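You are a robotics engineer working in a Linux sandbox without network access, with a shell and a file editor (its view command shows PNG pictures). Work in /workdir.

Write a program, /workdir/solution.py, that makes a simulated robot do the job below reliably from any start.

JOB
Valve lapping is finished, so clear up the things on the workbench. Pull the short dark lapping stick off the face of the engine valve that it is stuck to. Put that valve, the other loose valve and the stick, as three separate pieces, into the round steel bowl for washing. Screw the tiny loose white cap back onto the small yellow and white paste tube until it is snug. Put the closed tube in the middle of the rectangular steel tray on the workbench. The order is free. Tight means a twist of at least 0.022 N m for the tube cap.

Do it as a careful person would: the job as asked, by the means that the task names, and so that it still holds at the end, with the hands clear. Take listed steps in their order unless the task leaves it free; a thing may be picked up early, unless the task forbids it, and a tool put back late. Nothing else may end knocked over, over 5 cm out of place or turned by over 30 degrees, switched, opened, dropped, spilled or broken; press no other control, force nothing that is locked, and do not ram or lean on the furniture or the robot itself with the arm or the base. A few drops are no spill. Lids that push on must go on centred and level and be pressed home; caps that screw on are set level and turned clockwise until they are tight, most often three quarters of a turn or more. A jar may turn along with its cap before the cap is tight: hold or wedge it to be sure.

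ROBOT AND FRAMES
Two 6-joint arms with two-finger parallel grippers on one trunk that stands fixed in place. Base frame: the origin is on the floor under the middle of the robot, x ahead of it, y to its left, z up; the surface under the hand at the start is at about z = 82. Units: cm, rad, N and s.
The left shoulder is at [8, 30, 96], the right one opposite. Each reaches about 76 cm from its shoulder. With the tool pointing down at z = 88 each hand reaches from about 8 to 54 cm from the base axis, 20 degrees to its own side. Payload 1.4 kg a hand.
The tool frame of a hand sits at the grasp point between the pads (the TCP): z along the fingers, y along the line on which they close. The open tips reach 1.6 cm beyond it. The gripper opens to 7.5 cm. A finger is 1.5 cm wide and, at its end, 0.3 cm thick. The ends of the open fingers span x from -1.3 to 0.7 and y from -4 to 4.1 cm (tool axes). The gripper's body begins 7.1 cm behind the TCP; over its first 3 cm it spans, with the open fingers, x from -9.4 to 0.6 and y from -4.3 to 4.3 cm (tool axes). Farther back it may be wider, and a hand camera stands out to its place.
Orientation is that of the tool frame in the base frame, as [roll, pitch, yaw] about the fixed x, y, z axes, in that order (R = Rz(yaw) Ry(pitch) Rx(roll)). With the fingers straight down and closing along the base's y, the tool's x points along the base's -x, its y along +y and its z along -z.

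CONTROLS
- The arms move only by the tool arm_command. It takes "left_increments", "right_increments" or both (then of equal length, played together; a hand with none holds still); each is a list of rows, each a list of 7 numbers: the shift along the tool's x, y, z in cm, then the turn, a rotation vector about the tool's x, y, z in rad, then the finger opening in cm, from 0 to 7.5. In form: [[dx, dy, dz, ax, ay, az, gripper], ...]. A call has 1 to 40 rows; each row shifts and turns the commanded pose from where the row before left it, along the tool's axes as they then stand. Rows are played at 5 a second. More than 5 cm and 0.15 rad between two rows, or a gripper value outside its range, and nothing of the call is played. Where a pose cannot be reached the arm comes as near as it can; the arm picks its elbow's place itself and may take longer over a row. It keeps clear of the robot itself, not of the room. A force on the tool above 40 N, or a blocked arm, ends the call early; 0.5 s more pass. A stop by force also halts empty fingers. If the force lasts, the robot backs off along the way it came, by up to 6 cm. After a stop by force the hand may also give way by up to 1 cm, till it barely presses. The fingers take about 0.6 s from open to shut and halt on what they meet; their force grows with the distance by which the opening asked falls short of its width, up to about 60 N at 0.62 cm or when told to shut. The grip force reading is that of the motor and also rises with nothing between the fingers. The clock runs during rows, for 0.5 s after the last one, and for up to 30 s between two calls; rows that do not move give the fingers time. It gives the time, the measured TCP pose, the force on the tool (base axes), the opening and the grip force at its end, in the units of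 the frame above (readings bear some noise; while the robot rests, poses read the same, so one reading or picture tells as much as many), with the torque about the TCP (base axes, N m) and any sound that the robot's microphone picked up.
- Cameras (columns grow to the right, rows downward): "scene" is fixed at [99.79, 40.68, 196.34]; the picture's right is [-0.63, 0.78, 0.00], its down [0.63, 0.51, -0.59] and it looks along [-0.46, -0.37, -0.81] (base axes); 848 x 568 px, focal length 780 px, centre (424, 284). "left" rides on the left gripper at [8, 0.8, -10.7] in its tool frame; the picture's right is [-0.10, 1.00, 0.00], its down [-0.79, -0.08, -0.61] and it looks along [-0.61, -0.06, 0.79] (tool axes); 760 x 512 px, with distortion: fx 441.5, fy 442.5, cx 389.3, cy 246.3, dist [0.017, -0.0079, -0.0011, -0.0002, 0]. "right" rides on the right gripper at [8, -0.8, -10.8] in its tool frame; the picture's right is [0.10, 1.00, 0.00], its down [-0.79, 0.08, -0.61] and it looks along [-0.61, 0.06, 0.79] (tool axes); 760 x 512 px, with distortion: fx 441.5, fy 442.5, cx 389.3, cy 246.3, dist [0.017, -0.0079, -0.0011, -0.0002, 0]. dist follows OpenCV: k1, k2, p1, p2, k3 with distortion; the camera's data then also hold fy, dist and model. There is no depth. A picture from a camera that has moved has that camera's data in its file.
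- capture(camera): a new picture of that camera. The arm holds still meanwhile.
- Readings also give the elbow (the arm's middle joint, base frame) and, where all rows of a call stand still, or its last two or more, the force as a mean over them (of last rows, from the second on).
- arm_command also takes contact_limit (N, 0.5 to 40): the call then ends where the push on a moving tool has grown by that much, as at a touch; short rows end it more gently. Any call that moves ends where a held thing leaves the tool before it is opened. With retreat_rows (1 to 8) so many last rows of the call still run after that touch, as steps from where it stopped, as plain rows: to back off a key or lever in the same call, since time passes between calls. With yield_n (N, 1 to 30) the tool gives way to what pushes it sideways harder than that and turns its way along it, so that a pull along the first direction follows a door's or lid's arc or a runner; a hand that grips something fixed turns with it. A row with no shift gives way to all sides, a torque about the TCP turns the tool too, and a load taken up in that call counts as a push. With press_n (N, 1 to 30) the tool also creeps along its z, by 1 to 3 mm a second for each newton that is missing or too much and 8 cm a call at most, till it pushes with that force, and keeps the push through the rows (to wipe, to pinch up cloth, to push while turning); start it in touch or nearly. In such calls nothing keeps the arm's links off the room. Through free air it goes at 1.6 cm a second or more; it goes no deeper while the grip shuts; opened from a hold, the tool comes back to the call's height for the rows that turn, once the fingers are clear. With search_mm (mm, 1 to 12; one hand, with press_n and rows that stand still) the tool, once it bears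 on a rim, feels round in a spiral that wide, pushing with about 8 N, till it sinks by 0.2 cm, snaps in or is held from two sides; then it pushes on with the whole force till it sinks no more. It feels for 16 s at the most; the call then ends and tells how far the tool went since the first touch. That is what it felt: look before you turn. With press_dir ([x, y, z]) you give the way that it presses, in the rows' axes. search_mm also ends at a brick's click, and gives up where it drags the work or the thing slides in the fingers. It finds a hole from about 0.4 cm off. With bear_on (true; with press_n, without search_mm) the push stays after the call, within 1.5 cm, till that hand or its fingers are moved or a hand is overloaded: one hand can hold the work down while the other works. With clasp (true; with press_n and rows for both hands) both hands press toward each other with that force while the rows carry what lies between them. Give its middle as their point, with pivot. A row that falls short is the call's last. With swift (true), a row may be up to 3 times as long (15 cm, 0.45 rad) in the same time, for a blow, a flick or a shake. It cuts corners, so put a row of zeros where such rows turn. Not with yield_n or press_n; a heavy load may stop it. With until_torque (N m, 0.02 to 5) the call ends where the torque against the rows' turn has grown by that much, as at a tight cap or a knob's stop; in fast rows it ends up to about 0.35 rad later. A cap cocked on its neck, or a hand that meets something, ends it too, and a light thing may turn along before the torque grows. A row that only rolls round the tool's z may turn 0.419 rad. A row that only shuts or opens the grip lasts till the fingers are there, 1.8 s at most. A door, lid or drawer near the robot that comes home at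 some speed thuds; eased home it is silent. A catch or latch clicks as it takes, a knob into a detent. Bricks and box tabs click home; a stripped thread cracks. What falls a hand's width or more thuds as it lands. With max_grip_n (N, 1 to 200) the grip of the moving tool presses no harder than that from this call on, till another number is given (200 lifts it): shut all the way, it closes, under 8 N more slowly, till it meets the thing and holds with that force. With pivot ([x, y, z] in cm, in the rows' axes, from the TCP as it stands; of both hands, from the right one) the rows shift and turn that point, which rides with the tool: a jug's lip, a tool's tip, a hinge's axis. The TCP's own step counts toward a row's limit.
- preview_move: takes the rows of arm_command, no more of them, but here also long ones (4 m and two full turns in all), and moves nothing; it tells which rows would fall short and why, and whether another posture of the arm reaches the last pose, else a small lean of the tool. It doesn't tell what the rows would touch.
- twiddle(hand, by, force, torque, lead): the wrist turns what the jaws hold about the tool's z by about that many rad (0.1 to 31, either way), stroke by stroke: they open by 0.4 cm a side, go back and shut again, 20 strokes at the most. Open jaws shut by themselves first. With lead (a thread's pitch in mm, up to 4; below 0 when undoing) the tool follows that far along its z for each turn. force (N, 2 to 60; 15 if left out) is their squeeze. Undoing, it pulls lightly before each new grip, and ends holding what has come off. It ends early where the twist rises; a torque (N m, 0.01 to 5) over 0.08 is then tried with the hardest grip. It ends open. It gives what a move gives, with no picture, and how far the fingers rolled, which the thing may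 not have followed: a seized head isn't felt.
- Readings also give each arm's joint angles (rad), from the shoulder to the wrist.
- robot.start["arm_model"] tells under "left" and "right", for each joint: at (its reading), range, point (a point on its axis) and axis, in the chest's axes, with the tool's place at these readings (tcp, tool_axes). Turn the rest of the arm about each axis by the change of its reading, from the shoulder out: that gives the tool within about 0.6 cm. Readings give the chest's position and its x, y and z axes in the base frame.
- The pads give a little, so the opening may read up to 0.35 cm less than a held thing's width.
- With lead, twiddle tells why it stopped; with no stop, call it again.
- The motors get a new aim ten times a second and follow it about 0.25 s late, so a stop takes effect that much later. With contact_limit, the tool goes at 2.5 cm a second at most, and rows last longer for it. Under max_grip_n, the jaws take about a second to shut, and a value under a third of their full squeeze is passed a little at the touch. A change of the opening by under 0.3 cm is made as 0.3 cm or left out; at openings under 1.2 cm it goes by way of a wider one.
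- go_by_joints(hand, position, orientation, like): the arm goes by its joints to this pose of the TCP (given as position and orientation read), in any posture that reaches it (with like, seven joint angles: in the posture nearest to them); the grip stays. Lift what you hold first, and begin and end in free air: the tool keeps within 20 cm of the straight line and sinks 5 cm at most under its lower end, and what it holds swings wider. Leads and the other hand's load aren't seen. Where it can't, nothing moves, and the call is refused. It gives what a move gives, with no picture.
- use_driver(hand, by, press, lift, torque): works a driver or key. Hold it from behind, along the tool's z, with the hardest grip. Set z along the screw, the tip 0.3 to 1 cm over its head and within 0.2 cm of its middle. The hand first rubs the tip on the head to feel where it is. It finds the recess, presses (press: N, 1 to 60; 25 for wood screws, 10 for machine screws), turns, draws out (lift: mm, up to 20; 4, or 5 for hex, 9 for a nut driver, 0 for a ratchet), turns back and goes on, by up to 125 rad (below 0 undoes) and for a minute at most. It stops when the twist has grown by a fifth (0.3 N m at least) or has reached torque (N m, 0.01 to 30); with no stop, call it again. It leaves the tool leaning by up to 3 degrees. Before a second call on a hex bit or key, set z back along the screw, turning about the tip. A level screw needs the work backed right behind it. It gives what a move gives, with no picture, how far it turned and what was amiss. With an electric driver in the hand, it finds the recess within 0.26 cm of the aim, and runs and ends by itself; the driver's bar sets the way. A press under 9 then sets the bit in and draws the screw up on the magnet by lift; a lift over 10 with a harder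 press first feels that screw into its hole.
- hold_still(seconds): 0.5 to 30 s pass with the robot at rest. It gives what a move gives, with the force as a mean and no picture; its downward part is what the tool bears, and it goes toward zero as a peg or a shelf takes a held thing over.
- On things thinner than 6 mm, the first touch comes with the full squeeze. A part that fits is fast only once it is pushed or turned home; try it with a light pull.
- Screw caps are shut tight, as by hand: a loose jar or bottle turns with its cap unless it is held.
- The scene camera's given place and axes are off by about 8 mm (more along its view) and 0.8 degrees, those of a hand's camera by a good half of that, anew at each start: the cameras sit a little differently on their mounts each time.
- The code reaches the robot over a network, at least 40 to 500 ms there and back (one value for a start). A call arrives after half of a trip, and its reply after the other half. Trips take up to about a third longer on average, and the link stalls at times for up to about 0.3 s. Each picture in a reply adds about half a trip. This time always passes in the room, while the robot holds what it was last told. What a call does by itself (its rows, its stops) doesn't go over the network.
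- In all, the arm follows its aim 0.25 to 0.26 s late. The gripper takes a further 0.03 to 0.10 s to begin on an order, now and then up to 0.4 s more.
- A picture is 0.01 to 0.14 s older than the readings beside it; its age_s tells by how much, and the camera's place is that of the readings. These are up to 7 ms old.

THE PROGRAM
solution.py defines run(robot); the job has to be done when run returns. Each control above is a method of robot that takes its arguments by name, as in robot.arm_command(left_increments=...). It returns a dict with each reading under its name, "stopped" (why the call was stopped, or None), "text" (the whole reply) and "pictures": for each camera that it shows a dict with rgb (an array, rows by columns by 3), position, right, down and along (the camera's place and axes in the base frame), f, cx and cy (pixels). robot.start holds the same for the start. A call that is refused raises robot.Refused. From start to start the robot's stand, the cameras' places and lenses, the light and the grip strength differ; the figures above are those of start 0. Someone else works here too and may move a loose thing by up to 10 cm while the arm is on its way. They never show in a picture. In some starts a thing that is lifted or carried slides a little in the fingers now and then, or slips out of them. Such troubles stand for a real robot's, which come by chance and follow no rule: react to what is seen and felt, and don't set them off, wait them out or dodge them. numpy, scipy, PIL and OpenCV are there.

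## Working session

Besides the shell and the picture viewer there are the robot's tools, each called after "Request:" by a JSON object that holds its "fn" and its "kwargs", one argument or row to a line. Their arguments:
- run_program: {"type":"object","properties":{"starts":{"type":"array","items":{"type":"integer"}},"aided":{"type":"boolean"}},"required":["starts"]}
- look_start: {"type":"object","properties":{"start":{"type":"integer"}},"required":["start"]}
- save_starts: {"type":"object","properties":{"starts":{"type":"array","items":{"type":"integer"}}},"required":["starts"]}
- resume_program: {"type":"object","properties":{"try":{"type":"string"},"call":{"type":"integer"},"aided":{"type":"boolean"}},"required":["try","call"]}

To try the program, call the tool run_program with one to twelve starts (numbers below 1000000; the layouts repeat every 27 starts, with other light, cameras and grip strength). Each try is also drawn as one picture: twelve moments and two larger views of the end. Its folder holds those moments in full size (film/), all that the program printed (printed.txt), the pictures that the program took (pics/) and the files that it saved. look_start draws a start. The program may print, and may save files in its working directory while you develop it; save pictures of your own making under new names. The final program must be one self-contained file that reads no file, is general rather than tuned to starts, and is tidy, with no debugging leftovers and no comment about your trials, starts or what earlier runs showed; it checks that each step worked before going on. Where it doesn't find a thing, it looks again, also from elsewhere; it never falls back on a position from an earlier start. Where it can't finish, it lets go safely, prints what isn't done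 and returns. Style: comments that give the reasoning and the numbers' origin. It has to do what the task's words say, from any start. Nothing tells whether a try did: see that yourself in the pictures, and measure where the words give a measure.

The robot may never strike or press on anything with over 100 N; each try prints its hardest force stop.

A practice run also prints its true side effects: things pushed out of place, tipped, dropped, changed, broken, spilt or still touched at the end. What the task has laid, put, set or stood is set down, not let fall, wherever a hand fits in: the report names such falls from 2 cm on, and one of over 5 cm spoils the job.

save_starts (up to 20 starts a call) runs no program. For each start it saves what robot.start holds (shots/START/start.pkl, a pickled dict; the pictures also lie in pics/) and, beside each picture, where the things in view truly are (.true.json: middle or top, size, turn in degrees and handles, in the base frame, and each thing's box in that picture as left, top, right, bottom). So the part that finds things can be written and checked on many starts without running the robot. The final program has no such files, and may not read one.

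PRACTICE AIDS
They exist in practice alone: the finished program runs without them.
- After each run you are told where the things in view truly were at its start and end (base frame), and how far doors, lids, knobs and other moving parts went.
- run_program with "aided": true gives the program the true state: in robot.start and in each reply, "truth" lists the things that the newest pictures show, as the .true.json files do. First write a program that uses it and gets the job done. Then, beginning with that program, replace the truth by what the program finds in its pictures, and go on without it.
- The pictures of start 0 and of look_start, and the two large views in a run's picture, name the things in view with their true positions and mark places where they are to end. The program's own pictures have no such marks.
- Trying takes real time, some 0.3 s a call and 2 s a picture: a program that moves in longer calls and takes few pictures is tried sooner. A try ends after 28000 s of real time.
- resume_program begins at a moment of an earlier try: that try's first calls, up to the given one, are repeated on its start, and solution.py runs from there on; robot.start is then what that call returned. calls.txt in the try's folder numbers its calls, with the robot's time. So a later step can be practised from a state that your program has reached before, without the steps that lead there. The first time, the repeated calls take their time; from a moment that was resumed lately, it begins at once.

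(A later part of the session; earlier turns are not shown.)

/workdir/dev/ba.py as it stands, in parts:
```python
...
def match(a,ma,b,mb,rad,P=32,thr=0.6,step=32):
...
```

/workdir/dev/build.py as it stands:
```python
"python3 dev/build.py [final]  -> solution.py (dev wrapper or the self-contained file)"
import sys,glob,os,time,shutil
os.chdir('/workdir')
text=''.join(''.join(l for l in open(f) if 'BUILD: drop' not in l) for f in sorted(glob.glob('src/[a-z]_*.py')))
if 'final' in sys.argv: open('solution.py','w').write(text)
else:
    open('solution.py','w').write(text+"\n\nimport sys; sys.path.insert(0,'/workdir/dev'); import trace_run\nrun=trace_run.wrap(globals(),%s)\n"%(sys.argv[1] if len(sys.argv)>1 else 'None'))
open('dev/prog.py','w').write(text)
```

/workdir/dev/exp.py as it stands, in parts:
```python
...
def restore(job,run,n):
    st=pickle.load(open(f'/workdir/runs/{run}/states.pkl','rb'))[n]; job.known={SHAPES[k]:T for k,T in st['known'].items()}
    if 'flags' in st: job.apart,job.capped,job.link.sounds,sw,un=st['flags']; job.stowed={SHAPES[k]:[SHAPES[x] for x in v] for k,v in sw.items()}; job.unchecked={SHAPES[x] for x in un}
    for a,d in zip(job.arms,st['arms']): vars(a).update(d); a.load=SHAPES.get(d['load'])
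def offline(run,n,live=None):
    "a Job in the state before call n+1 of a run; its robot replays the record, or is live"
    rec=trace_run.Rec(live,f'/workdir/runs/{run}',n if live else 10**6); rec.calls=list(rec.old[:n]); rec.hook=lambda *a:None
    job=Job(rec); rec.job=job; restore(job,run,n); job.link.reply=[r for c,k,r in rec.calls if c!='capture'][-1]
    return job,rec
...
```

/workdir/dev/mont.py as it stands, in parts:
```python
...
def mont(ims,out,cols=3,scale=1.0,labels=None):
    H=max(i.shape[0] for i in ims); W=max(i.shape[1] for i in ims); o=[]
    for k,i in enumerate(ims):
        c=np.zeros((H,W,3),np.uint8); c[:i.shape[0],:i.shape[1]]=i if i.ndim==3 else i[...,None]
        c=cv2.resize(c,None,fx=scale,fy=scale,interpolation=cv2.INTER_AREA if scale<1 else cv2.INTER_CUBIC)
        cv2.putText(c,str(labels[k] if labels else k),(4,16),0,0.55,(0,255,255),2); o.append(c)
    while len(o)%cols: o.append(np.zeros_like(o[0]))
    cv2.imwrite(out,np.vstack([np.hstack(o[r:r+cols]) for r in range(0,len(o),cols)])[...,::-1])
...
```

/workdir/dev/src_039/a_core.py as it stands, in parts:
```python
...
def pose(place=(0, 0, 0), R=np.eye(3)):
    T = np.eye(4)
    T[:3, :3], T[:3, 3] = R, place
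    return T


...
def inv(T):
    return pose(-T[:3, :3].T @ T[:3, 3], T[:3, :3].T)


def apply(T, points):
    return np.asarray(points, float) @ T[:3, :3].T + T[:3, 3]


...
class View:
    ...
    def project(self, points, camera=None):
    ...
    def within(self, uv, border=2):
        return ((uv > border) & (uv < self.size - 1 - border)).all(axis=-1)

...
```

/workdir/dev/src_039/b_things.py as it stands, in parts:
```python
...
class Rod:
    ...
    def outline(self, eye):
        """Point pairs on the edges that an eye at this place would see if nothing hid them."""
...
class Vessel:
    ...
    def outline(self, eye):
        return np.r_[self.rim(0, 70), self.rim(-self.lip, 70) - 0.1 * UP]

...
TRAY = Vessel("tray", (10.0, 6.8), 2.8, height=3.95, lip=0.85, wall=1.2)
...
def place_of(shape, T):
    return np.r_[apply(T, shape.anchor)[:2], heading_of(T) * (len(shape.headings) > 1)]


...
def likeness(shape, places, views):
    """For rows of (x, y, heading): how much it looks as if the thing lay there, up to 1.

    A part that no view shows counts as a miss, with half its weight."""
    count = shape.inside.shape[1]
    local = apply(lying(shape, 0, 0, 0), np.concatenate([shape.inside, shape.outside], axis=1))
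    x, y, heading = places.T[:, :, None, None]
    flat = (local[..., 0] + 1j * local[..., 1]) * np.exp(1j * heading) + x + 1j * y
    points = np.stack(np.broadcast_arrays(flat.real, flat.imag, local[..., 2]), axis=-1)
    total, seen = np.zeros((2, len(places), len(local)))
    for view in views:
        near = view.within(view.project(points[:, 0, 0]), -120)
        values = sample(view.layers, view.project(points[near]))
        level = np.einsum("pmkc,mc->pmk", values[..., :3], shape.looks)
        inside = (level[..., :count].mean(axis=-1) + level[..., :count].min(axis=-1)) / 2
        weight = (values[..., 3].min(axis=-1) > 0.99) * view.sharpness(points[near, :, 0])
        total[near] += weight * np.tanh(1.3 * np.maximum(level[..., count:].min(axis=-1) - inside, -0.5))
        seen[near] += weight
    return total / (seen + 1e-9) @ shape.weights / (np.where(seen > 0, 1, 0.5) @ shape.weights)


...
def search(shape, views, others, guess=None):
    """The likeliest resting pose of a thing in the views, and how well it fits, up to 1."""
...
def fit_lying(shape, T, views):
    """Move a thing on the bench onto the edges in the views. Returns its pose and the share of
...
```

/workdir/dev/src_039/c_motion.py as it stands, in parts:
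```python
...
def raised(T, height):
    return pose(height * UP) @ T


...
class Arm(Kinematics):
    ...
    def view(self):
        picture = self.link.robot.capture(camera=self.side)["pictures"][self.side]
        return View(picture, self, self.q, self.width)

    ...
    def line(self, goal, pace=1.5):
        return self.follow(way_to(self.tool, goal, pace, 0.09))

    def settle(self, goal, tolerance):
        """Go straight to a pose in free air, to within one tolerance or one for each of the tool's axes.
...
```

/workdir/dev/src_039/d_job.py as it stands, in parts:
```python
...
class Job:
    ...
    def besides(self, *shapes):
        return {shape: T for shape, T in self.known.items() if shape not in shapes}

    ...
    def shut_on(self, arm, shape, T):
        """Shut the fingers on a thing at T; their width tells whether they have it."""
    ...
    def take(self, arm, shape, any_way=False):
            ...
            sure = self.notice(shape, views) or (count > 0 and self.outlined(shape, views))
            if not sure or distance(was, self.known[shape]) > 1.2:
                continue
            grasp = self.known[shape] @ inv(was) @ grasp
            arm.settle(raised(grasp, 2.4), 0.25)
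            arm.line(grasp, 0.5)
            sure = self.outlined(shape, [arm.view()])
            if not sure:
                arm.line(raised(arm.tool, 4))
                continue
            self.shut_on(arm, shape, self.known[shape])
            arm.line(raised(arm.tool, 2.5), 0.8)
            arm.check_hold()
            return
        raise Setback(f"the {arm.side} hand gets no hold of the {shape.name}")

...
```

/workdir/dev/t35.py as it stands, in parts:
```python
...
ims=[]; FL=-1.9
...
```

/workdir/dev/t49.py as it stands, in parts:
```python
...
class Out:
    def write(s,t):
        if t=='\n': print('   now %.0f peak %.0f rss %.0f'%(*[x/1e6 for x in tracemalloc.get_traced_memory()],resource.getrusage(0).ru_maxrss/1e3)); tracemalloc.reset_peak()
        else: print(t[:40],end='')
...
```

```bash
cd /workdir; sed -n '/    def unblocked/,/^def /p' src/a_core.py; sed -n '/^def snap_outline/,/^def calibrate_mount/p' src/a_core.py; cat > dev/t69.py <<'EOF'
import sys; sys.path.insert(0,'/workdir/dev'); from exp import *
from mont import mont
np.set_printoptions(precision=2,suppress=True,linewidth=220)
job,rec=offline('039_start143',199); T0=job.known[TRAY]; ims=[]
for n in (202,):
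    job,rec=offline('039_start143',n-1); v=[job.right.view()]; rgb=rec.old[n-1][2]['pictures']['right']['rgb']
    for d in ((0,0),(0,-2)):
        G=pose([*d,0])@T0; T,f=fit_lying(TRAY,G,v); print(d,place_of(TRAY,T),f,likeness(TRAY,place_of(TRAY,T)[None],v))
        im=(rgb*(.6+.4*v[0].layers[...,3:])).astype(np.uint8).copy()
        for P,c in ((TRAY.outline(None),(255,0,0)),(TRAY.inside,(0,255,0)),(TRAY.outside,(0,0,255))):
            for u in v[0].project(apply(T,P[:,0])): cv2.circle(im,tuple(int(x) for x in np.clip(u,-999,2000)),2,c,-1)
        ims.append(im)
mont(ims,'/workdir/dev/o.png',2,1,['true','false'])
EOF
python3 dev/t69.py
```

```text
    def unblocked(self):
        """1 where the picture shows something other than its own hand."""
        free = np.ones(self.size[::-1], np.uint8)
        root = [[0.6, 2.3, -6.3], [0.6, 0, -6.3]]
        faces = [np.r_[FINGER_FRONT, root], np.r_[FINGER_FRONT[:1], FINGER_BACK, root[1:]],
                 [root[1], FINGER_BACK[1], [-8, 0, -6.3]]]
        shapes = [on_finger(face, self.opening, sign) for face in faces for sign in (1, -1)]
        shapes.append([[0.7, -5, -6.1], [0.7, 5, -6.1], [0.7, 5, -11], [0.7, -5, -11]])
        for shape in shapes:
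            cv2.fillPoly(free, [self.project(shape, self.arm.mount).round().astype(np.int32)], 0)
        return cv2.erode(free, np.ones((5, 5), np.uint8))


def edge_map(layers):
def snap_outline(outline, edge_maps, x, spread, reaches):
    """Move the unknowns x until an outline lies on the pictures' edges.

    outline(x) gives the projected point pairs for each edge map; x is expected within
    `spread` of zero. Returns x and, for each map, which points found their edge."""
    for reach in reaches:
        offsets, marks = np.arange(-reach, reach + 0.1, 0.5), []
        for edges, pairs in zip(edge_maps, outline(x)):
            uv, n = with_normals(pairs)
            profile = edge_strength(edges, uv[:, None] + n[:, None] * offsets[:, None], n[:, None])
            k = np.clip((profile * np.exp(-0.3 * (offsets / reach) ** 2)).argmax(axis=1), 1, len(offsets) - 2)
            a, b, c = (profile[np.arange(len(k)), k + i] for i in (-1, 0, 1))
            shift = offsets[k] + 0.5 * np.clip((a - c) / (2 * np.minimum(a - 2 * b + c, -1e-9)), -1, 1)
            marks.append((uv + n * shift[:, None], n, np.clip(b / 0.04, 0, 1)))

        def misses(x):
            return [((pairs[:, 0] - uv) * n).sum(axis=1) for pairs, (uv, n, _) in zip(outline(x), marks)]

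        def cost(x):  # a point that is far off is on some other edge, and counts little
            soft = [np.arctan(m * 3 / reach) * reach / 3 * mark[2] for m, mark in zip(misses(x), marks)]
            return np.concatenate(soft + [0.7 * x / spread])

        x = least_squares(cost, x, x_scale=spread, max_nfev=12).x
    return x, [(np.abs(m) < 1) & (mark[2] > 0.3) for m, mark in zip(misses(x), marks)]


# ---------------------------------------------------------------- calibration

def calibrate_mount(arm, views):
(0, 0) [ 58.43 -15.83   1.59] 1.0 [0.]
(0, -2) [ 58.46 -17.56   1.59] 0.9166666666666666 [0.57]
```

View /workdir/dev/o.png

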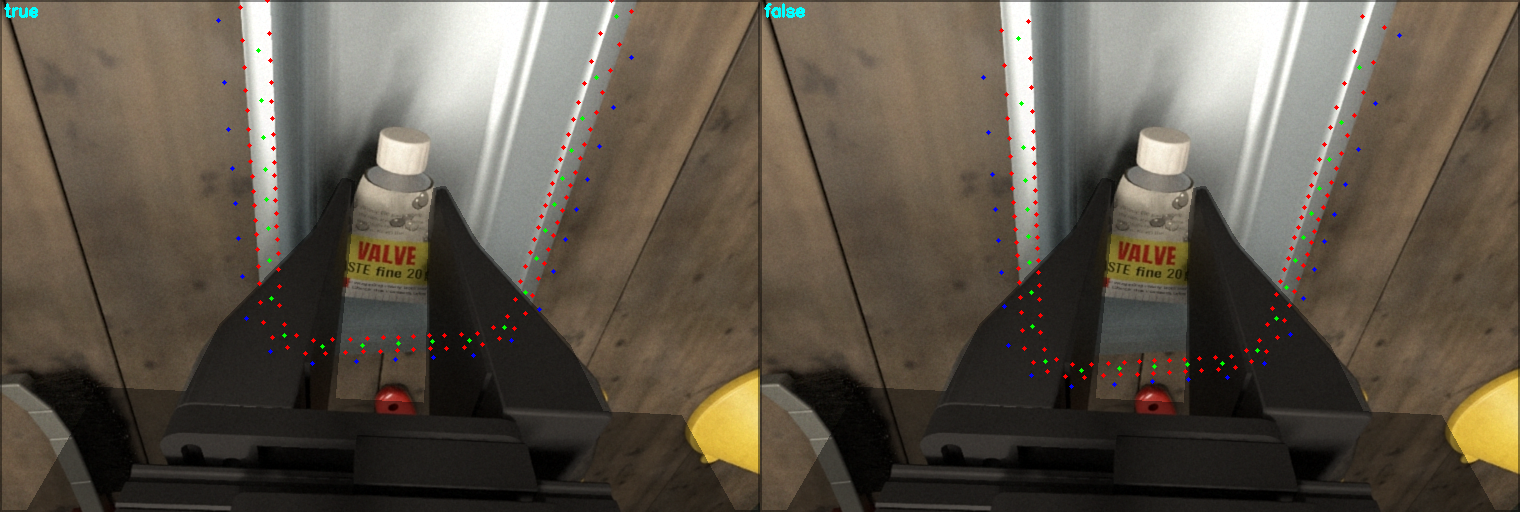

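```bash
cd /workdir; python3 - <<'EOF'
import sys; sys.path.insert(0,'/workdir/dev'); from ed import *
sub(B,'''        near = view.within(view.project(points[:, 0, 0]), -120)
''','''        near = view.within(view.project(middles), -120)
''')
sub(B,'''    total, seen = np.zeros((2, len(places), len(local)))
''','''    middles = points[:, :, 0].mean(axis=1)
    total, seen = np.zeros((2, len(places), len(local)))
''')
EOF
python3 dev/build.py; cat > dev/t69.py <<'EOF'
import sys,re,glob; sys.path.insert(0,'/workdir/dev'); from exp import *
np.set_printoptions(precision=2,suppress=True,linewidth=220)
run=sys.argv[1]; out=[]
for l in open(f'/workdir/runs/{run}/log.txt'):
    m=re.match(r'\s*(\d+)\s+\d+s\s+search ([a-z ]+) (\[.*\]) (\S+)',l)
    if not m or int(m[1])<=26: continue
    n=int(m[1]); job,rec=offline(run,n-1); arm=getattr(job,rec.old[n-1][1]['camera']); sh=SHAPES[m[2]]
    T,f=search(sh,[arm.view()],job.besides(sh),job.known.get(sh)); old=np.array(m[3][1:-1].split(),float)
    d=np.linalg.norm(place_of(sh,T)[:2]-old[:2])
    out.append('%s %s>%.2f%s'%(m[2],m[4],f,' d%.1f'%d if d>.15 else ''))
print(run[-3:],'; '.join(out))
EOF
nproc; for s in 143 124 140 141 142 144 146 151 152; do OMP_NUM_THREADS=1 python3 dev/t69.py 039_start$s & done; wait
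```

```text
Shell command timed out.
Tool interaction exceeded 880.0 seconds.
```

```bash

```

```text
(no output)
```

```bash
nproc; free -g; pkill -f t69.py; ps aux --sort=-rss | head -5 | cut -c1-150; cd /workdir; ls -la runs/039_start143/rec.pkl; grep -n "middles" src/b_things.py; df -h /workdir | tail -1
```

```text
2
               total        used        free      shared  buff/cache   available
Mem:               3           0           3           0           0           3
Swap:              0           0           0
USER       PID %CPU %MEM    VSZ   RSS TTY      STAT START   TIME COMMAND
root         1  0.4  0.3  67464 13060 ?        S<Ll Dec24   2:34 /process_api --firecracker-init --addr 0.0.0.0:2024 --max-ws-buffer-size 32768 --bloc
agent    10742  0.0  0.1   5392  4312 ?        Ss   09:53   0:00 bash /dev/fd/3
agent    10758  0.0  0.1   7112  4224 ?        R    09:53   0:00 ps aux --sort=-rss
-rw-r--r-- 1 agent agent 79389157 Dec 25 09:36 runs/039_start143/rec.pkl
195:    middles = points[:, :, 0].mean(axis=1)
198:        near = view.within(view.project(middles), -120)
/dev/vda        252G   11G   71G  14% /
```

```bash
cd /workdir
python3 - <<'EOF'
s=open('/workdir/dev/t69.py').read()
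s=s.replace("run=sys.argv[1]; out=[]","run=sys.argv[1]; out=[]; job,rec=offline(run,30)").replace("job,rec=offline(run,n-1); ","rec.calls=list(rec.old[:n-1]); restore(job,run,n-1); job.link.reply=[r for c,k,r in rec.calls if c!='capture'][-1]; ")
open('/workdir/dev/t69.py','w').write(s)
EOF
for s in 143 124 140 141 142 144 146 151 152; do timeout 120 python3 dev/t69.py 039_start$s; done
```

```text
143 loose valve 0.89>0.89; bowl 0.93>0.93; bowl 0.87>0.87; stick with its valve 0.86>0.86; bowl 0.89>0.89; bowl 0.89>0.89; freed valve 0.83>0.83; bowl 0.92>0.92; bowl 0.91>0.91; cap 0.75>0.75; tube 0.81>0.81; tray 0.74>0.84 d2.6; tray 0.78>0.78; tray 0.71>0.83 d2.3; tray 0.80>0.80; tray 0.72>0.83 d2.2; tray 0.78>0.78; tray 0.72>0.84 d2.3; tray 0.80>0.80; tube 0.77>0.77; tray 0.84>0.84; tray 0.84>0.84
124 loose valve 0.88>0.88; bowl 0.91>0.91; bowl 0.86>0.86; stick with its valve 0.86>0.86; bowl 0.87>0.87; bowl 0.90>0.90; freed valve 0.88>0.88; bowl 0.89>0.89; bowl 0.89>0.89; bowl 0.86>0.86; cap 0.81>0.81; tube 0.82>0.82; tray 0.81>0.81; tray 0.84>0.84
140 loose valve 0.92>0.92; bowl 0.89>0.89; bowl 0.89>0.89; stick with its valve 0.84>0.84; bowl 0.87>0.87; bowl 0.88>0.88; freed valve 0.88>0.88; freed valve 0.88>0.88; bowl 0.91>0.91; bowl 0.92>0.92; cap 0.92>0.92; tube 0.81>0.81; tray 0.81>0.81; tray 0.88>0.88
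141 loose valve 0.90>0.90; bowl 0.87>0.87; bowl 0.84>0.84; stick with its valve 0.80>0.80; bowl 0.87>0.87; bowl 0.86>0.86; freed valve 0.90>0.90; bowl 0.90>0.90; bowl 0.85>0.85; cap 0.90>0.90; tube 0.81>0.81; tray 0.85>0.85; tray 0.80>0.80
142 loose valve 0.86>0.86; bowl 0.89>0.89; bowl 0.82>0.82; stick with its valve 0.80>0.80; bowl 0.87>0.87; bowl 0.83>0.83; freed valve 0.89>0.89; bowl 0.88>0.88; bowl 0.82>0.82; cap 0.84>0.84; tube 0.81>0.81; tray 0.84>0.84; tray 0.85>0.85
144 loose valve 0.85>0.85; bowl 0.96>0.96; bowl 0.87>0.87; stick with its valve 0.84>0.84; bowl 0.90>0.90; bowl 0.85>0.85; freed valve 0.85>0.85; bowl 0.90>0.90; bowl 0.87>0.87; cap 0.86>0.86; tube 0.73>0.73; tray 0.80>0.80; tray 0.84>0.84
146 loose valve 0.91>0.91; bowl 0.86>0.86; bowl 0.86>0.86; stick with its valve 0.79>0.79; bowl 0.87>0.87; bowl 0.89>0.89; freed valve 0.86>0.86; bowl 0.89>0.89; bowl 0.88>0.88; cap 0.87>0.87; tube 0.81>0.81; tray 0.84>0.84; tray 0.86>0.86
151 loose valve 0.95>0.95; bowl 0.93>0.93; bowl 0.84>0.84; stick with its valve 0.81>0.81; bowl 0.87>0.87; bowl 0.82>0.82; bowl 0.85>0.85; freed valve 0.85>0.85; bowl 0.83>0.83; bowl 0.86>0.86; cap 0.92>0.92; tube 0.80>0.80; tray 0.83>0.83; tray 0.82>0.82
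152 loose valve 0.86>0.86; bowl 0.93>0.93; bowl 0.94>0.94; bowl 0.88>0.88; stick with its valve 0.77>0.77; bowl 0.85>0.85; bowl 0.87>0.87; freed valve 0.87>0.87; bowl 0.92>0.92; bowl 0.86>0.86; cap 0.91>0.91; tube 0.78>0.78; tray 0.82>0.82; tray 0.86>0.86
```

```bash
cd /workdir; grep -v -E "on_floor|negative" runs/039_start151/log.txt | sed -n '48,112p' | cut -c1-170; awk '$2>74 && $2<135' runs/039_start151/misses.txt | tr '\n' ';'; echo; grep -A14 "take left cap" runs/039_start124/log.txt | cut -c1-170;  awk '$2>100 && $2<112' runs/039_start124/misses.txt | tr '\n' ';'
```

```text
 68   179s lay_on_bench right 3
 70   187s set_down right T[37.28  3.47 83.86] x[-0.81  0.55  0.2 ] 4.50
 71   189s    settle right [37.28  3.47 84.86] miss [ 0.09  0.15 -0.01] [ 0.4 -0.4  0.3] q [0.73 0.92 1.05 1.15 1.39 1.21] [1]
 73   191s    fingers right w 1.51 [1]
 75   194s stow left stick bowl 0.00
 75   194s take left stick
 75   194s put_into left bowl 0.00
 78   207s    search bowl [65.06 14.6   0.  ] 0.87 [0]
 78   207s    INJECTED wrong goal
 78   207s set_down left T[64.91 14.51 82.94] x[-0.74  0.36 -0.56] 8.35
 84   216s   SETBACK in set_down something is in the left hand's way
 84   216s recover 
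 85   218s stow left stick bowl 0.00
 85   218s take left stick
 85   218s put_into left bowl 0.00
 87   225s    search bowl [65.22 14.5   0.  ] 0.82 [0]
 87   225s set_down left T[65.07 14.41 85.54] x[-0.74  0.36 -0.56] 8.35
 90   230s    settle left [65.07 14.41 86.54] miss [-0.05 -0.03 -0.14] [-0.2 -0.8 -0.1] q [ 0.28  1.11  0.7   0.8   1.8  -0.12] [3]
 92   233s    fingers left w 1.86 [1]
 94   236s seen_in bowl stick
 94   236s look_at [65.22 14.5  82.  ] 28 -2
 96   243s    search bowl [65.04 14.72  0.  ] 0.85 [0]
 96   243s stow left freed valve bowl -2.20
 96   243s take left freed valve
 98   257s    search freed valve [39.42  1.81 -0.55] 0.85 [0]
 99   261s    settle left [37.69  2.87 86.27] miss [ 0.16 -0.05  0.03] [ 0.  -0.3  0.2] q [0.66 0.5  1.68 0.72 1.62 0.14] [1]
101   263s outlined freed valve (.)
102   265s    fingers left w 0.35 [1]
102   265s    holds freed valve [ 2.58  0.   -0.25] [-0.88  0.    0.48] tip z 82.14
103   267s put_into left bowl -2.20
105   272s    search bowl [65.19 14.72  0.  ] 0.83 [0]
105   272s set_down left T[63.59 13.04 85.3 ] x[-0.82  0.04 -0.56] 8.35
107   277s    settle left [63.59 13.04 86.3 ] miss [-0.13  0.1  -0.12] [ 0.  -0.1  0.2] q [0.17 1.03 0.87 0.72 1.37 0.13] [2]
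109   279s    fingers left w 1.57 [1]
111   282s seen_in bowl freed valve
111   282s look_at [65.19 14.72 82.  ] 28 -2
113   288s    search bowl [64.97 14.52  0.  ] 0.86 [0]
113   288s close_tube 
113   288s take_cap 
113   288s take left cap
116   310s    search cap [45.51 -2.25  1.    0.  ] 0.92 [0]
119   316s    settle left [45.51 -2.25 86.18] miss [-0.07  0.06 -0.1 ] [0.1 0.2 0.1] q [ 0.72  1.07  0.7   1.48  1.57 -1.73] [3]
121   318s outlined cap (.)
122   321s    fingers left w 1.39 [1]
122   321s    holds cap [0.13 0.   2.03] [ 0.    0.01 -1.  ] tip z 82.43
123   322s take right tube
124   324s    ! left hand out of reach, approached as far as the arm can row 1 (row 1: joint 4 at its end (1 is at the shoulder); short by 2.2 cm and 0.035 rad)
124   324s    INJECTED desync
128   337s    search tube [ 44.68 -17.31  -1.81] 0.80 [0]
129   341s    settle right [ 44.11 -19.64  86.16] miss [ 0.05  0.03 -0.1 ] [ 0.4 -0.3 -0. ] q [ 0.44  0.63  1.46  0.98  1.59 -1.  ] [1]
131   343s outlined tube (.)
132   347s    fingers right w 2.70 [1]
132   347s    holds tube [1.8  0.   0.74] [ 1.    0.   -0.04] tip z 82.17
135   357s    settle right [34.69  1.81 94.12] miss [ 0.05 -0.1  -0.05] [-0.1 -0.4 -0.1] q [0.51 0.75 1.55 0.99 0.42 1.3 ] [1]
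136   361s bring_cap 
143   368s    settle left [33.5   3.79 98.61] miss [-0.08  0.09 -0.11] [0.2 0.3 0.1] q [ 0.69  0.27  1.51  1.14  1.48 -0.22] [7]
145   368s    measure cap in left [ 0.26 -0.13  1.84] x[ 0.02  0.03 -1.  ] fit 0.93 | tube in right [ 1.98 -0.12  0.9 ] x[ 1.   -0.01 -0.05] fit 0.62 | cap on tube [ 1.36
147   372s    settle left [33.74  3.62 97.84] miss [-0.16  0.01 -0.08] [-0.   0.2  0.1] q [ 0.7   0.3   1.5   1.13  1.51 -0.2 ] [2]
149   372s    measure cap in left [ 0.26 -0.12  1.89] x[ 0.01  0.03 -1.  ] fit 0.85 | tube in right [ 1.84 -0.1   1.12] x[ 1.   -0.01 -0.04] fit 0.66 | cap on tube [ 0.56
150   377s    move_cap -175>-125 h 0.60 at [0.59 0.18 0.04] F [-3.11 -2.35 -0.49] Tz 0.071 [1]
154   381s    settle left [33.75  3.79 97.49] miss [-0.01  0.01  0.07] [ 0.1  0.1 -0. ] q [0.59 0.28 1.56 1.1  1.46 0.56] [4]
154   381s catch_thread 0.30
155   383s    move_cap -125>-125 h -1.10 at [-0.26  0.18  0.13] F [-0.75 -0.86 -4.26] Tz 0.006 [1]
156   388s    move_cap -125>-260 h -0.90 at [-0.3  -0.1   0.29] F [1.64 2.89 0.84] Tz -0.055 [1]
157   390s    move_cap -260>-260 h 0.90 at [-0.19 -0.08  0.01] F [-0.2  -0.25  3.5 ] Tz -0.046 [1]
swing 76 right 0.23 0.22 e 1.80 n 18;swing 77 left 0.36 0.37 e 0.68 n 15;settle 79 left 1.12 1.11 e 0.75 n 8;settle 80 left 0.97 0.96 e 0.75 n 1;settle 81 left 0.88 0.87 e 0.76 n 1;settle 82 left 0.92 0.91 e 0.74 n 1;settle 83 left 0.86 0.85 e 0.75 n 1;settle 84 left 0.90 0.89 e 0.74 n 1;swing 86 left 0.48 0.44 e 0.72 n 3;settle 88 left 0.39 0.39 e 0.71 n 6;settle 89 left 0.37 0.37 e 0.71 n 1;settle 90 left 0.15 0.15 e 0.70 n 1;swing 95 left 0.17 0.17 e 0.92 n 29;swing 97 left 0.36 0.35 e 1.77 n 31;settle 99 left 0.18 0.17 e 1.68 n 3;swing 104 left 0.25 0.24 e 0.86 n 13;settle 106 left 0.51 0.51 e 0.81 n 6;settle 107 left 0.21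 0.21 e 0.87 n 1;swing 112 left 0.10 0.05 e 0.93 n 25;swing 115 left 0.53 0.51 e 1.01 n 56;settle 117 left 0.25 0.26 e 0.72 n 3;settle 118 left 0.35 0.35 e 0.73 n 1;settle 119 left 0.13 0.13 e 0.70 n 1;swing 125 left 1.72 1.71 e 1.69 n 34;swing 126 left 0.33 0.33 e 1.77 n 1;swing 127 right 0.27 0.26 e 1.35 n 20;settle 129 right 0.13 0.11 e 1.46 n 3;swing 134 right 0.23 0.22 e 1.55 n 36;
100   265s take left cap
102   278s    search cap [45.47 -2.32  1.    0.  ] 0.81 [0]
106   284s    settle left [45.47 -2.32 86.18] miss [-0.01 -0.15  0.03] [-0.1  0.  -0.3] q [ 0.72  1.07  0.68  1.49  1.57 -1.73] [4]
108   286s outlined cap (.)
109   288s    fingers left w 1.39 [1]
109   288s    holds cap [0.12 0.   2.36] [ 0.    0.01 -1.  ] tip z 82.75
110   290s take right tube
113   302s    search tube [ 44.63 -17.38  -1.81] 0.82 [0]
114   306s    settle right [ 44.06 -19.71  86.16] miss [-0.02  0.01  0.03] [ 0.1 -0.2  0.1] q [ 0.44  0.62  1.48  0.98  1.59 -1.01] [1]
116   308s outlined tube (.)
117   311s    fingers right w 2.61 [1]
117   311s    holds tube [1.8  0.   0.74] [ 1.   -0.   -0.05] tip z 82.17
121   322s    settle right [34.69  1.8  94.13] miss [-0.1  -0.05 -0.  ] [-0.3  0.1  0.3] q [0.51 0.76 1.52 1.02 0.42 1.29] [2]
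122   325s bring_cap 
127   330s    settle left [33.34  3.94 99.01] miss [ 0.04  0.07 -0.14] [0.1 0.2 0.1] q [ 0.68  0.27  1.49  1.15  1.47 -0.21] [5]
swing 101 left 0.32 0.31 e 0.99 n 13;settle 103 left 0.31 0.30 e 0.66 n 3;settle 104 left 0.29 0.27 e 0.70 n 1;settle 105 left 0.31 0.31 e 0.68 n 1;settle 106 left 0.16 0.15 e 0.68 n 1;swing 111 left 0.11 0.10 e 1.76 n 34;
```

```bash
cd /workdir; for k in "cap" "tube" "loose valve" "freed valve" "stick with"; do echo "$k: $(grep -h "holds $k" runs/03[1279]_start*/log.txt | grep -o 'tip z 8[23]\.[0-9]*' | awk '{print $3}' | sort -n | tr '\n' ' ')"; done; grep -h "holds cap" runs/03[1279]_start*/log.txt | grep 'tip z 82' | awk -F'[][]' '{print $2}' | tr '\n' ';'
```

```text
cap: 82.15 82.16 82.18 82.20 82.20 82.20 82.21 82.22 82.22 82.23 82.23 82.23 82.23 82.24 82.24 82.25 82.26 82.26 82.26 82.26 82.26 82.30 82.35 82.43 82.44 82.48 82.51 82.75 
tube: 82.15 82.16 82.16 82.16 82.17 82.17 82.17 82.18 82.18 82.18 82.19 82.19 82.20 82.21 82.21 82.21 82.21 82.22 82.22 82.22 82.23 82.23 82.23 82.24 82.24 82.24 82.24 82.25 82.26 82.26 82.29 82.30 
loose valve: 82.10 82.10 82.10 82.11 82.11 82.12 82.12 82.13 82.13 82.13 82.14 82.14 82.15 82.16 82.16 82.16 82.16 82.16 82.16 82.17 82.17 82.19 82.19 82.19 82.20 82.20 82.20 82.22 
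freed valve: 82.12 82.12 82.13 82.13 82.13 82.14 82.14 82.14 82.16 82.16 82.16 82.16 82.17 82.17 82.17 82.18 82.18 82.18 82.19 82.19 82.19 82.21 82.21 82.21 82.22 82.22 82.24 82.25 
stick with: 82.09 82.11 82.12 82.12 82.13 82.14 82.14 82.14 82.15 82.15 82.16 82.16 82.16 82.16 82.17 82.17 82.18 82.18 82.18 82.19 82.19 82.20 82.20 82.21 82.21 82.21 82.21 82.23 82.23 82.25 
0.05 0.   1.8 ;0.02 0.   1.76;0.27 0.   2.11;0.  0.  1.9;0.04 0.   1.81;0.23 0.   1.75;0.06 0.   1.85;0.12 0.   1.82;0.13 0.   1.83;0.11 0.   1.8 ;0.02 0.   1.86;0.14 0.   1.86;0.25 0.   2.1 ;0.2  0.   1.84;0.19 0.   1.83;0.12 0.   1.84;-0.    0.    1.83;0.08 0.   1.86;-0.65  0.    2.06;0.12 0.   2.36;0.03 0.   1.83;0.   0.   1.77;0.32 0.   1.96;0.19 0.   1.87;0.2  0.   1.86;0.   0.   1.83;0.13 0.   2.03;0.04 0.   1.8 ;
```

```bash
cd /workdir; python3 - <<'EOF'
import sys; sys.path.insert(0,'/workdir/dev'); from ed import *
sub(D,'''                arm.line(raised(arm.tool, 4))
                continue
            self.shut_on(''','''                arm.line(raised(arm.tool, 4))
                continue
            if (inv(grasp) @ arm.tool)[2, 3] < -0.2:  # a stretched arm tends to end high
                arm.settle(grasp, (0.5, 0.5, 0.2))
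            self.shut_on(''')
EOF
echo '{}' > dev/faults.txt; python3 dev/build.py; cp -r src dev/src_040
```

```text
(no output)
```

Request:
{"fn": "run_program", "kwargs": {
  "starts": [156,161,163,157,164,158,159,160,162,153],
  "aided": true
}}

```text
start 156: the program ran to its end; ended at 508 s after 201 calls; force stops 0; side effects: none; picture: runs/040_start156/film.png
truly, at the start (base frame, cm): intake valve middle [51.9, 5.4, 83.5], turned -90.0 degrees; steel wash bowl middle [63.0, 18.0, 85.0], turned -90.0 degrees; exhaust valve middle [47.9, 15.2, 82.6], turned 148.0 degrees; lapping stick middle [45.9, 8.2, 82.9], turned -90.0 degrees; valve paste tube middle [45.0, -16.1, 82.9], turned 90.0 degrees; small steel tray middle [61.0, -22.0, 84.0], turned -90.0 degrees; wire brush middle [42.4, -48.6, 82.8], turned -90.0 degrees; tube cap middle [45.0, 0.0, 82.4], turned -90.0 degrees; paint brush middle [65.0, -48.0, 82.7], turned -70.0 degrees; cotton rag middle [67.8, 57.6, 82.1], its own corners [[57.0, 68.3, 82.2], [57.1, 46.7, 82.2], [78.9, 46.8, 82.1], [78.5, 68.8, 82.2]], 98% lying open
truly, at the end (base frame, cm): intake valve middle [63.0, 15.4, 83.1], turned -98.0 degrees; steel wash bowl middle [63.0, 18.0, 85.0], turned -90.0 degrees; exhaust valve middle [64.0, 20.3, 83.0], turned 63.0 degrees; lapping stick middle [63.6, 18.3, 83.2], turned -94.0 degrees; valve paste tube middle [61.2, -22.4, 83.1], turned -86.0 degrees; small steel tray middle [61.0, -22.0, 84.0], turned -90.0 degrees; wire brush middle [42.4, -48.6, 82.8], turned -90.0 degrees; tube cap middle [61.6, -19.4, 83.2], turned 174.0 degrees; right workbench drawer middle [49.7, -31.8, 67.0], slid to 0.0 (shut 0.0, open 32.0); left workbench drawer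 middle [49.7, 26.7, 67.0], slid to 0.0 (shut 0.0, open 32.0); paint brush middle [65.0, -48.0, 82.7], turned -70.0 degrees
truly, parts that move: left workbench drawer slides from 0 (shut) to 320 (open) mm: 0 at the start, 0 to 0 on the way, 0 at the end; right workbench drawer slides from 0 (shut) to 320 (open) mm: 0 at the start, 0 to 0 on the way, 0 at the end
The job is done.

start 161: the program ran to its end; ended at 531 s after 200 calls; force stops 0; side effects: none; picture: runs/040_start161/film.png
truly, at the start (base frame, cm): intake valve middle [51.9, 15.4, 83.5], turned -90.0 degrees; steel wash bowl middle [63.0, 28.0, 85.0], turned -90.0 degrees; exhaust valve middle [47.9, 25.2, 82.6], turned 148.0 degrees; lapping stick middle [45.9, 18.2, 82.9], turned -90.0 degrees; valve paste tube middle [45.0, -6.1, 82.9], turned 90.0 degrees; small steel tray middle [61.0, -12.0, 84.0], turned -90.0 degrees; wire brush middle [42.4, -38.6, 82.8], turned -90.0 degrees; tube cap middle [45.0, 10.0, 82.4], turned -90.0 degrees; left workbench drawer middle [49.7, 36.7, 67.0], slid to 0.0 (shut 0.0, open 32.0); right workbench drawer middle [49.7, -21.8, 67.0], slid to 0.0 (shut 0.0, open 32.0); paint brush middle [65.0, -38.0, 82.7], turned -70.0 degrees
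truly, at the end (base frame, cm): intake valve middle [63.3, 25.4, 83.1], turned -88.0 degrees; steel wash bowl middle [63.0, 28.0, 85.0], turned -90.0 degrees; exhaust valve middle [63.7, 29.8, 83.2], turned 74.0 degrees; lapping stick middle [63.1, 28.2, 83.2], turned -79.0 degrees; valve paste tube middle [61.1, -12.0, 83.1], turned 133.0 degrees; small steel tray middle [61.0, -12.0, 84.0], turned -90.0 degrees; wire brush middle [42.4, -38.6, 82.8], turned -90.0 degrees; left workbench drawer middle [49.7, 36.7, 67.0], slid to 0.0 (shut 0.0, open 32.0); right workbench drawer middle [49.7, -21.8, 67.0], slid to 0.0 (shut 0.0, open 32.0); tube cap middle [62.7, -14.5, 83.2], turned -129.0 degrees; paint brush middle [65.0, -38.0, 82.7], turned -70.0 degrees
truly, parts that move: left workbench drawer slides from 0 (shut) to 320 (open) mm: 0 at the start, 0 to 0 on the way, 0 at the end; right workbench drawer slides from 0 (shut) to 320 (open) mm: 0 at the start, 0 to 0 on the way, 0 at the end
The job is done.

start 163: the program ran to its end; ended at 553 s after 203 calls; force stops 0; side effects: none; picture: runs/040_start163/film.png
truly, at the start (base frame, cm): intake valve middle [51.9, 5.4, 83.5], turned -90.0 degrees; steel wash bowl middle [63.0, 18.0, 85.0], turned -90.0 degrees; exhaust valve middle [47.9, 15.2, 82.6], turned 148.0 degrees; lapping stick middle [45.9, 8.2, 82.9], turned -90.0 degrees; valve paste tube middle [45.0, -16.1, 82.9], turned 90.0 degrees; small steel tray middle [61.0, -22.0, 84.0], turned -90.0 degrees; wire brush middle [42.4, -48.6, 82.8], turned -90.0 degrees; tube cap middle [45.0, 0.0, 82.4], turned -90.0 degrees; paint brush middle [65.0, -48.0, 82.7], turned -70.0 degrees; cotton rag middle [67.8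, 57.6, 82.1], its own corners [[57.0, 68.3, 82.2], [57.1, 46.7, 82.2], [78.9, 46.8, 82.1], [78.5, 68.8, 82.2]], 98% lying open
truly, at the end (base frame, cm): intake valve middle [62.6, 16.2, 83.1], turned -98.0 degrees; steel wash bowl middle [63.0, 18.0, 85.0], turned -90.0 degrees; exhaust valve middle [63.1, 20.4, 83.1], turned -133.0 degrees; lapping stick middle [63.1, 18.0, 83.1], turned -94.0 degrees; valve paste tube middle [61.6, -22.0, 83.1], turned 17.0 degrees; small steel tray middle [61.0, -22.0, 84.0], turned -90.0 degrees; wire brush middle [42.4, -48.6, 82.8], turned -90.0 degrees; tube cap middle [58.6, -22.3, 83.2], turned -84.0 degrees; left workbench drawer middle [49.7, 26.7, 67.0], slid to 0.0 (shut 0.0, open 32.0); right workbench drawer middle [49.7, -31.8, 67.0], slid to 0.0 (shut 0.0, open 32.0); paint brush middle [65.0, -48.0, 82.7], turned -70.0 degrees
truly, parts that move: left workbench drawer slides from 0 (shut) to 320 (open) mm: 0 at the start, 0 to 0 on the way, 0 at the end; right workbench drawer slides from 0 (shut) to 320 (open) mm: 0 at the start, 0 to 0 on the way, 0 at the end
The job is done.

start 157: the program ran to its end; ended at 601 s after 281 calls; force stops 0; side effects: wash bowl was pushed out of place; picture: runs/040_start157/film.png
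truly, at the start (base frame, cm): intake valve middle [51.9, 15.4, 83.5], turned -90.0 degrees; steel wash bowl middle [63.0, 28.0, 85.0], turned -90.0 degrees; exhaust valve middle [47.9, 25.2, 82.6], turned 148.0 degrees; lapping stick middle [45.9, 18.2, 82.9], turned -90.0 degrees; valve paste tube middle [45.0, -6.1, 82.9], turned 90.0 degrees; small steel tray middle [61.0, -12.0, 84.0], turned -90.0 degrees; wire brush middle [42.4, -38.6, 82.8], turned -90.0 degrees; tube cap middle [45.0, 10.0, 82.4], turned -90.0 degrees; paint brush middle [65.0, -38.0, 82.7], turned -70.0 degrees
truly, at the end (base frame, cm): intake valve middle [40.0, 13.7, 82.7], turned -91.0 degrees; steel wash bowl middle [67.3, 33.8, 85.0], turned -97.0 degrees; exhaust valve middle [68.1, 36.1, 83.0], turned 41.0 degrees; lapping stick middle [67.7, 33.3, 83.2], turned -43.0 degrees; valve paste tube middle [61.0, -12.0, 83.1], turned 134.0 degrees; small steel tray middle [61.0, -12.0, 84.0], turned -90.0 degrees; wire brush middle [42.4, -38.6, 82.8], turned -90.0 degrees; right workbench drawer middle [49.7, -21.8, 67.0], slid to 0.0 (shut 0.0, open 32.0); left workbench drawer middle [49.7, 36.7, 67.0], slid to 0.0 (shut 0.0, open 32.0); tube cap middle [62.7, -14.5, 83.2], turned -124.0 degrees; paint brush middle [65.0, -38.0, 82.7], turned -70.0 degrees
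truly, parts that move: left workbench drawer slides from 0 (shut) to 320 (open) mm: 0 at the start, 0 to 0 on the way, 0 at the end; right workbench drawer slides from 0 (shut) to 320 (open) mm: 0 at the start, 0 to 0 on the way, 0 at the end
Setback: something is in the left hand's way.
Setback: something is in the left hand's way.
Setback: something is in the left hand's way.
Setback: something is in the left hand's way.
Setback: something is in the left hand's way.
Not done: the freed valve into the bowl.

start 164: the program ran to its end; ended at 549 s after 220 calls; force stops 0; side effects: none; picture: runs/040_start164/film.png
truly, at the start (base frame, cm): intake valve middle [51.9, 15.4, 83.5], turned -90.0 degrees; steel wash bowl middle [63.0, 28.0, 85.0], turned -90.0 degrees; exhaust valve middle [47.9, 25.2, 82.6], turned 148.0 degrees; lapping stick middle [45.9, 18.2, 82.9], turned -90.0 degrees; valve paste tube middle [45.0, -6.1, 82.9], turned 90.0 degrees; small steel tray middle [61.0, -12.0, 84.0], turned -90.0 degrees; wire brush middle [42.4, -38.6, 82.8], turned -90.0 degrees; tube cap middle [45.0, 10.0, 82.4], turned -90.0 degrees; paint brush middle [65.0, -38.0, 82.7], turned -70.0 degrees
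truly, at the end (base frame, cm): intake valve middle [63.2, 26.0, 83.1], turned -84.0 degrees; steel wash bowl middle [63.0, 28.0, 85.0], turned -90.0 degrees; exhaust valve middle [63.1, 29.8, 83.0], turned -84.0 degrees; lapping stick middle [63.6, 27.9, 83.2], turned -78.0 degrees; valve paste tube middle [61.5, -12.6, 83.1], turned -76.0 degrees; small steel tray middle [61.0, -12.0, 84.0], turned -90.0 degrees; wire brush middle [42.4, -38.6, 82.8], turned -90.0 degrees; left workbench drawer middle [49.7, 36.7, 67.0], slid to 0.0 (shut 0.0, open 32.0); right workbench drawer middle [49.7, -21.8, 67.0], slid to 0.0 (shut 0.0, open 32.0); paint brush middle [65.0, -38.0, 82.7], turned -70.0 degrees; tube cap middle [61.3, -9.7, 83.2], turned 22.0 degrees
truly, parts that move: left workbench drawer slides from 0 (shut) to 320 (open) mm: 0 at the start, 0 to 0 on the way, 0 at the end; right workbench drawer slides from 0 (shut) to 320 (open) mm: 0 at the start, 0 to 0 on the way, 0 at the end
The job is done.

start 158: the program ran to its end; ended at 579 s after 216 calls; force stops 0; side effects: none; picture: runs/040_start158/film.png
truly, at the start (base frame, cm): intake valve middle [46.9, 10.4, 83.5], turned -90.0 degrees; steel wash bowl middle [58.0, 23.0, 85.0], turned -90.0 degrees; exhaust valve middle [42.9, 20.2, 82.6], turned 148.0 degrees; lapping stick middle [40.9, 13.2, 82.9], turned -90.0 degrees; valve paste tube middle [40.0, -11.1, 82.9], turned 90.0 degrees; small steel tray middle [56.0, -17.0, 84.0], turned -90.0 degrees; wire brush middle [37.4, -43.6, 82.8], turned -90.0 degrees; paint brush middle [60.0, -43.0, 82.7], turned -70.0 degrees; tube cap middle [40.0, 5.0, 82.4], turned -90.0 degrees; cotton rag middle [62.8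, 62.6, 82.1], its own corners [[52.0, 73.3, 82.2], [52.1, 51.7, 82.2], [73.9, 51.8, 82.1], [73.5, 73.8, 82.2]], 98% lying open
truly, at the end (base frame, cm): intake valve middle [57.8, 20.8, 83.1], turned -96.0 degrees; steel wash bowl middle [58.0, 23.0, 85.0], turned -90.0 degrees; exhaust valve middle [58.6, 25.2, 83.1], turned 62.0 degrees; lapping stick middle [58.0, 23.0, 83.1], turned -89.0 degrees; valve paste tube middle [55.8, -17.5, 83.1], turned -78.0 degrees; small steel tray middle [56.0, -17.0, 84.0], turned -90.0 degrees; wire brush middle [37.4, -43.6, 82.8], turned -90.0 degrees; tube cap middle [55.7, -14.5, 83.2], turned 6.0 degrees; paint brush middle [60.0, -43.0, 82.7], turned -70.0 degrees
truly, parts that move: left workbench drawer slides from 0 (shut) to 320 (open) mm: 0 at the start, 0 to 0 on the way, 0 at the end; right workbench drawer slides from 0 (shut) to 320 (open) mm: 0 at the start, 0 to 0 on the way, 0 at the end
The job is done.

start 159: the program ran to its end; ended at 499 s after 210 calls; force stops 0; side effects: none; picture: runs/040_start159/film.png
truly, at the start (base frame, cm): intake valve middle [51.9, 10.4, 83.5], turned -90.0 degrees; steel wash bowl middle [63.0, 23.0, 85.0], turned -90.0 degrees; exhaust valve middle [47.9, 20.2, 82.6], turned 148.0 degrees; lapping stick middle [45.9, 13.2, 82.9], turned -90.0 degrees; valve paste tube middle [45.0, -11.1, 82.9], turned 90.0 degrees; small steel tray middle [61.0, -17.0, 84.0], turned -90.0 degrees; wire brush middle [42.4, -43.6, 82.8], turned -90.0 degrees; tube cap middle [45.0, 5.0, 82.4], turned -90.0 degrees; paint brush middle [65.0, -43.0, 82.7], turned -70.0 degrees; cotton rag middle [67.8, 62.6, 82.1], its own corners [[57.0, 73.3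, 82.2], [57.1, 51.7, 82.2], [78.9, 51.8, 82.1], [78.5, 73.8, 82.2]], 98% lying open
truly, at the end (base frame, cm): intake valve middle [62.9, 20.8, 83.1], turned -91.0 degrees; steel wash bowl middle [63.0, 23.1, 85.0], turned -90.0 degrees; exhaust valve middle [63.6, 25.3, 83.1], turned 46.0 degrees; lapping stick middle [63.5, 22.8, 83.2], turned -85.0 degrees; valve paste tube middle [61.4, -16.8, 83.1], turned 106.0 degrees; small steel tray middle [61.0, -17.0, 84.0], turned -90.0 degrees; wire brush middle [42.4, -43.6, 82.8], turned -90.0 degrees; tube cap middle [61.7, -19.8, 83.2], turned 4.0 degrees; right workbench drawer middle [49.7, -26.8, 67.0], slid to 0.0 (shut 0.0, open 32.0); left workbench drawer middle [49.7, 31.7, 67.0], slid to 0.0 (shut 0.0, open 32.0); paint brush middle [65.0, -43.0, 82.7], turned -70.0 degrees
truly, parts that move: left workbench drawer slides from 0 (shut) to 320 (open) mm: 0 at the start, 0 to 0 on the way, 0 at the end; right workbench drawer slides from 0 (shut) to 320 (open) mm: 0 at the start, 0 to 0 on the way, 0 at the end
The job is done.

start 160: the program ran to its end; ended at 519 s after 208 calls; force stops 0; side effects: none; picture: runs/040_start160/film.png
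truly, at the start (base frame, cm): intake valve middle [51.9, 5.4, 83.5], turned -90.0 degrees; steel wash bowl middle [63.0, 18.0, 85.0], turned -90.0 degrees; exhaust valve middle [47.9, 15.2, 82.6], turned 148.0 degrees; lapping stick middle [45.9, 8.2, 82.9], turned -90.0 degrees; valve paste tube middle [45.0, -16.1, 82.9], turned 90.0 degrees; small steel tray middle [61.0, -22.0, 84.0], turned -90.0 degrees; wire brush middle [42.4, -48.6, 82.8], turned -90.0 degrees; tube cap middle [45.0, 0.0, 82.4], turned -90.0 degrees; paint brush middle [65.0, -48.0, 82.7], turned -70.0 degrees; cotton rag middle [67.8, 57.6, 82.1], its own corners [[57.0, 68.3, 82.2], [57.1, 46.7, 82.2], [78.9, 46.8, 82.1], [78.5, 68.8, 82.2]], 98% lying open
truly, at the end (base frame, cm): intake valve middle [62.8, 16.1, 83.1], turned -89.0 degrees; steel wash bowl middle [63.1, 18.2, 85.0], turned -90.0 degrees; exhaust valve middle [63.9, 20.4, 83.1], turned -55.0 degrees; lapping stick middle [63.2, 18.3, 83.2], turned -104.0 degrees; valve paste tube middle [61.0, -22.4, 83.1], turned -74.0 degrees; small steel tray middle [61.0, -22.0, 84.0], turned -90.0 degrees; wire brush middle [42.4, -48.6, 82.8], turned -90.0 degrees; tube cap middle [60.7, -19.4, 83.2], turned -174.0 degrees; right workbench drawer middle [49.7, -31.8, 67.0], slid to 0.0 (shut 0.0, open 32.0); left workbench drawer middle [49.7, 26.7, 67.0], slid to 0.0 (shut 0.0, open 32.0); paint brush middle [65.0, -48.0, 82.7], turned -70.0 degrees
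truly, parts that move: left workbench drawer slides from 0 (shut) to 320 (open) mm: 0 at the start, 0 to 0 on the way, 0 at the end; right workbench drawer slides from 0 (shut) to 320 (open) mm: 0 at the start, 0 to 0 on the way, 0 at the end
The job is done.

start 162: the program ran to its end; ended at 518 s after 209 calls; force stops 0; side effects: none; picture: runs/040_start162/film.png
truly, at the start (base frame, cm): intake valve middle [46.9, 5.4, 83.5], turned -90.0 degrees; steel wash bowl middle [58.0, 18.0, 85.0], turned -90.0 degrees; exhaust valve middle [42.9, 15.2, 82.6], turned 148.0 degrees; lapping stick middle [40.9, 8.2, 82.9], turned -90.0 degrees; valve paste tube middle [40.0, -16.1, 82.9], turned 90.0 degrees; small steel tray middle [56.0, -22.0, 84.0], turned -90.0 degrees; wire brush middle [37.4, -48.6, 82.8], turned -90.0 degrees; paint brush middle [60.0, -48.0, 82.7], turned -70.0 degrees; tube cap middle [40.0, 0.0, 82.4], turned -90.0 degrees; cotton rag middle [62.8, 57.6, 82.1], its own corners [[52.0, 68.3, 82.2], [52.1, 46.7, 82.2], [73.9, 46.8, 82.1], [73.5, 68.8, 82.2]], 98% lying open
truly, at the end (base frame, cm): intake valve middle [57.7, 15.8, 83.1], turned -98.0 degrees; steel wash bowl middle [58.0, 18.0, 85.0], turned -90.0 degrees; exhaust valve middle [58.1, 20.1, 83.0], turned -112.0 degrees; lapping stick middle [57.8, 18.0, 83.1], turned -95.0 degrees; valve paste tube middle [56.6, -21.3, 83.1], turned 107.0 degrees; small steel tray middle [56.0, -22.0, 84.0], turned -90.0 degrees; wire brush middle [37.4, -48.6, 82.8], turned -90.0 degrees; tube cap middle [57.0, -24.2, 83.2], turned -13.0 degrees; right workbench drawer middle [44.7, -31.8, 67.0], slid to 0.0 (shut 0.0, open 32.0); paint brush middle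 [60.0, -48.0, 82.7], turned -70.0 degrees
truly, parts that move: left workbench drawer slides from 0 (shut) to 320 (open) mm: 0 at the start, 0 to 0 on the way, 0 at the end; right workbench drawer slides from 0 (shut) to 320 (open) mm: 0 at the start, 0 to 0 on the way, 0 at the end
The job is done.

start 153: the program ran to its end; ended at 464 s after 196 calls; force stops 0; side effects: none; picture: runs/040_start153/film.png
truly, at the start (base frame, cm): intake valve middle [46.9, 10.4, 83.5], turned -90.0 degrees; steel wash bowl middle [58.0, 23.0, 85.0], turned -90.0 degrees; exhaust valve middle [42.9, 20.2, 82.6], turned 148.0 degrees; lapping stick middle [40.9, 13.2, 82.9], turned -90.0 degrees; valve paste tube middle [40.0, -11.1, 82.9], turned 90.0 degrees; small steel tray middle [56.0, -17.0, 84.0], turned -90.0 degrees; wire brush middle [37.4, -43.6, 82.8], turned -90.0 degrees; paint brush middle [60.0, -43.0, 82.7], turned -70.0 degrees; tube cap middle [40.0, 5.0, 82.4], turned -90.0 degrees; cotton rag middle [62.8, 62.6, 82.1], its own corners [[52.0, 73.3, 82.2], [52.1, 51.7, 82.2], [73.9, 51.8, 82.1], [73.5, 73.8, 82.2]], 98% lying open
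truly, at the end (base frame, cm): intake valve middle [57.7, 20.9, 83.1], turned -96.0 degrees; steel wash bowl middle [58.0, 23.0, 85.0], turned -90.0 degrees; exhaust valve middle [58.5, 25.1, 83.1], turned 54.0 degrees; lapping stick middle [58.2, 22.9, 83.2], turned -93.0 degrees; valve paste tube middle [56.5, -17.6, 83.1], turned -61.0 degrees; small steel tray middle [56.0, -17.0, 84.0], turned -90.0 degrees; wire brush middle [37.4, -43.6, 82.8], turned -90.0 degrees; tube cap middle [55.5, -14.8, 83.2], turned 160.0 degrees; right workbench drawer middle [44.7, -26.8, 67.0], slid to 0.0 (shut 0.0, open 32.0); paint brush middle [60.0, -43.0, 82.7], turned -70.0 degrees
truly, parts that move: left workbench drawer slides from 0 (shut) to 320 (open) mm: 0 at the start, 0 to 0 on the way, 0 at the end; right workbench drawer slides from 0 (shut) to 320 (open) mm: 0 at the start, 0 to 0 on the way, 0 at the end
The job is done.
```

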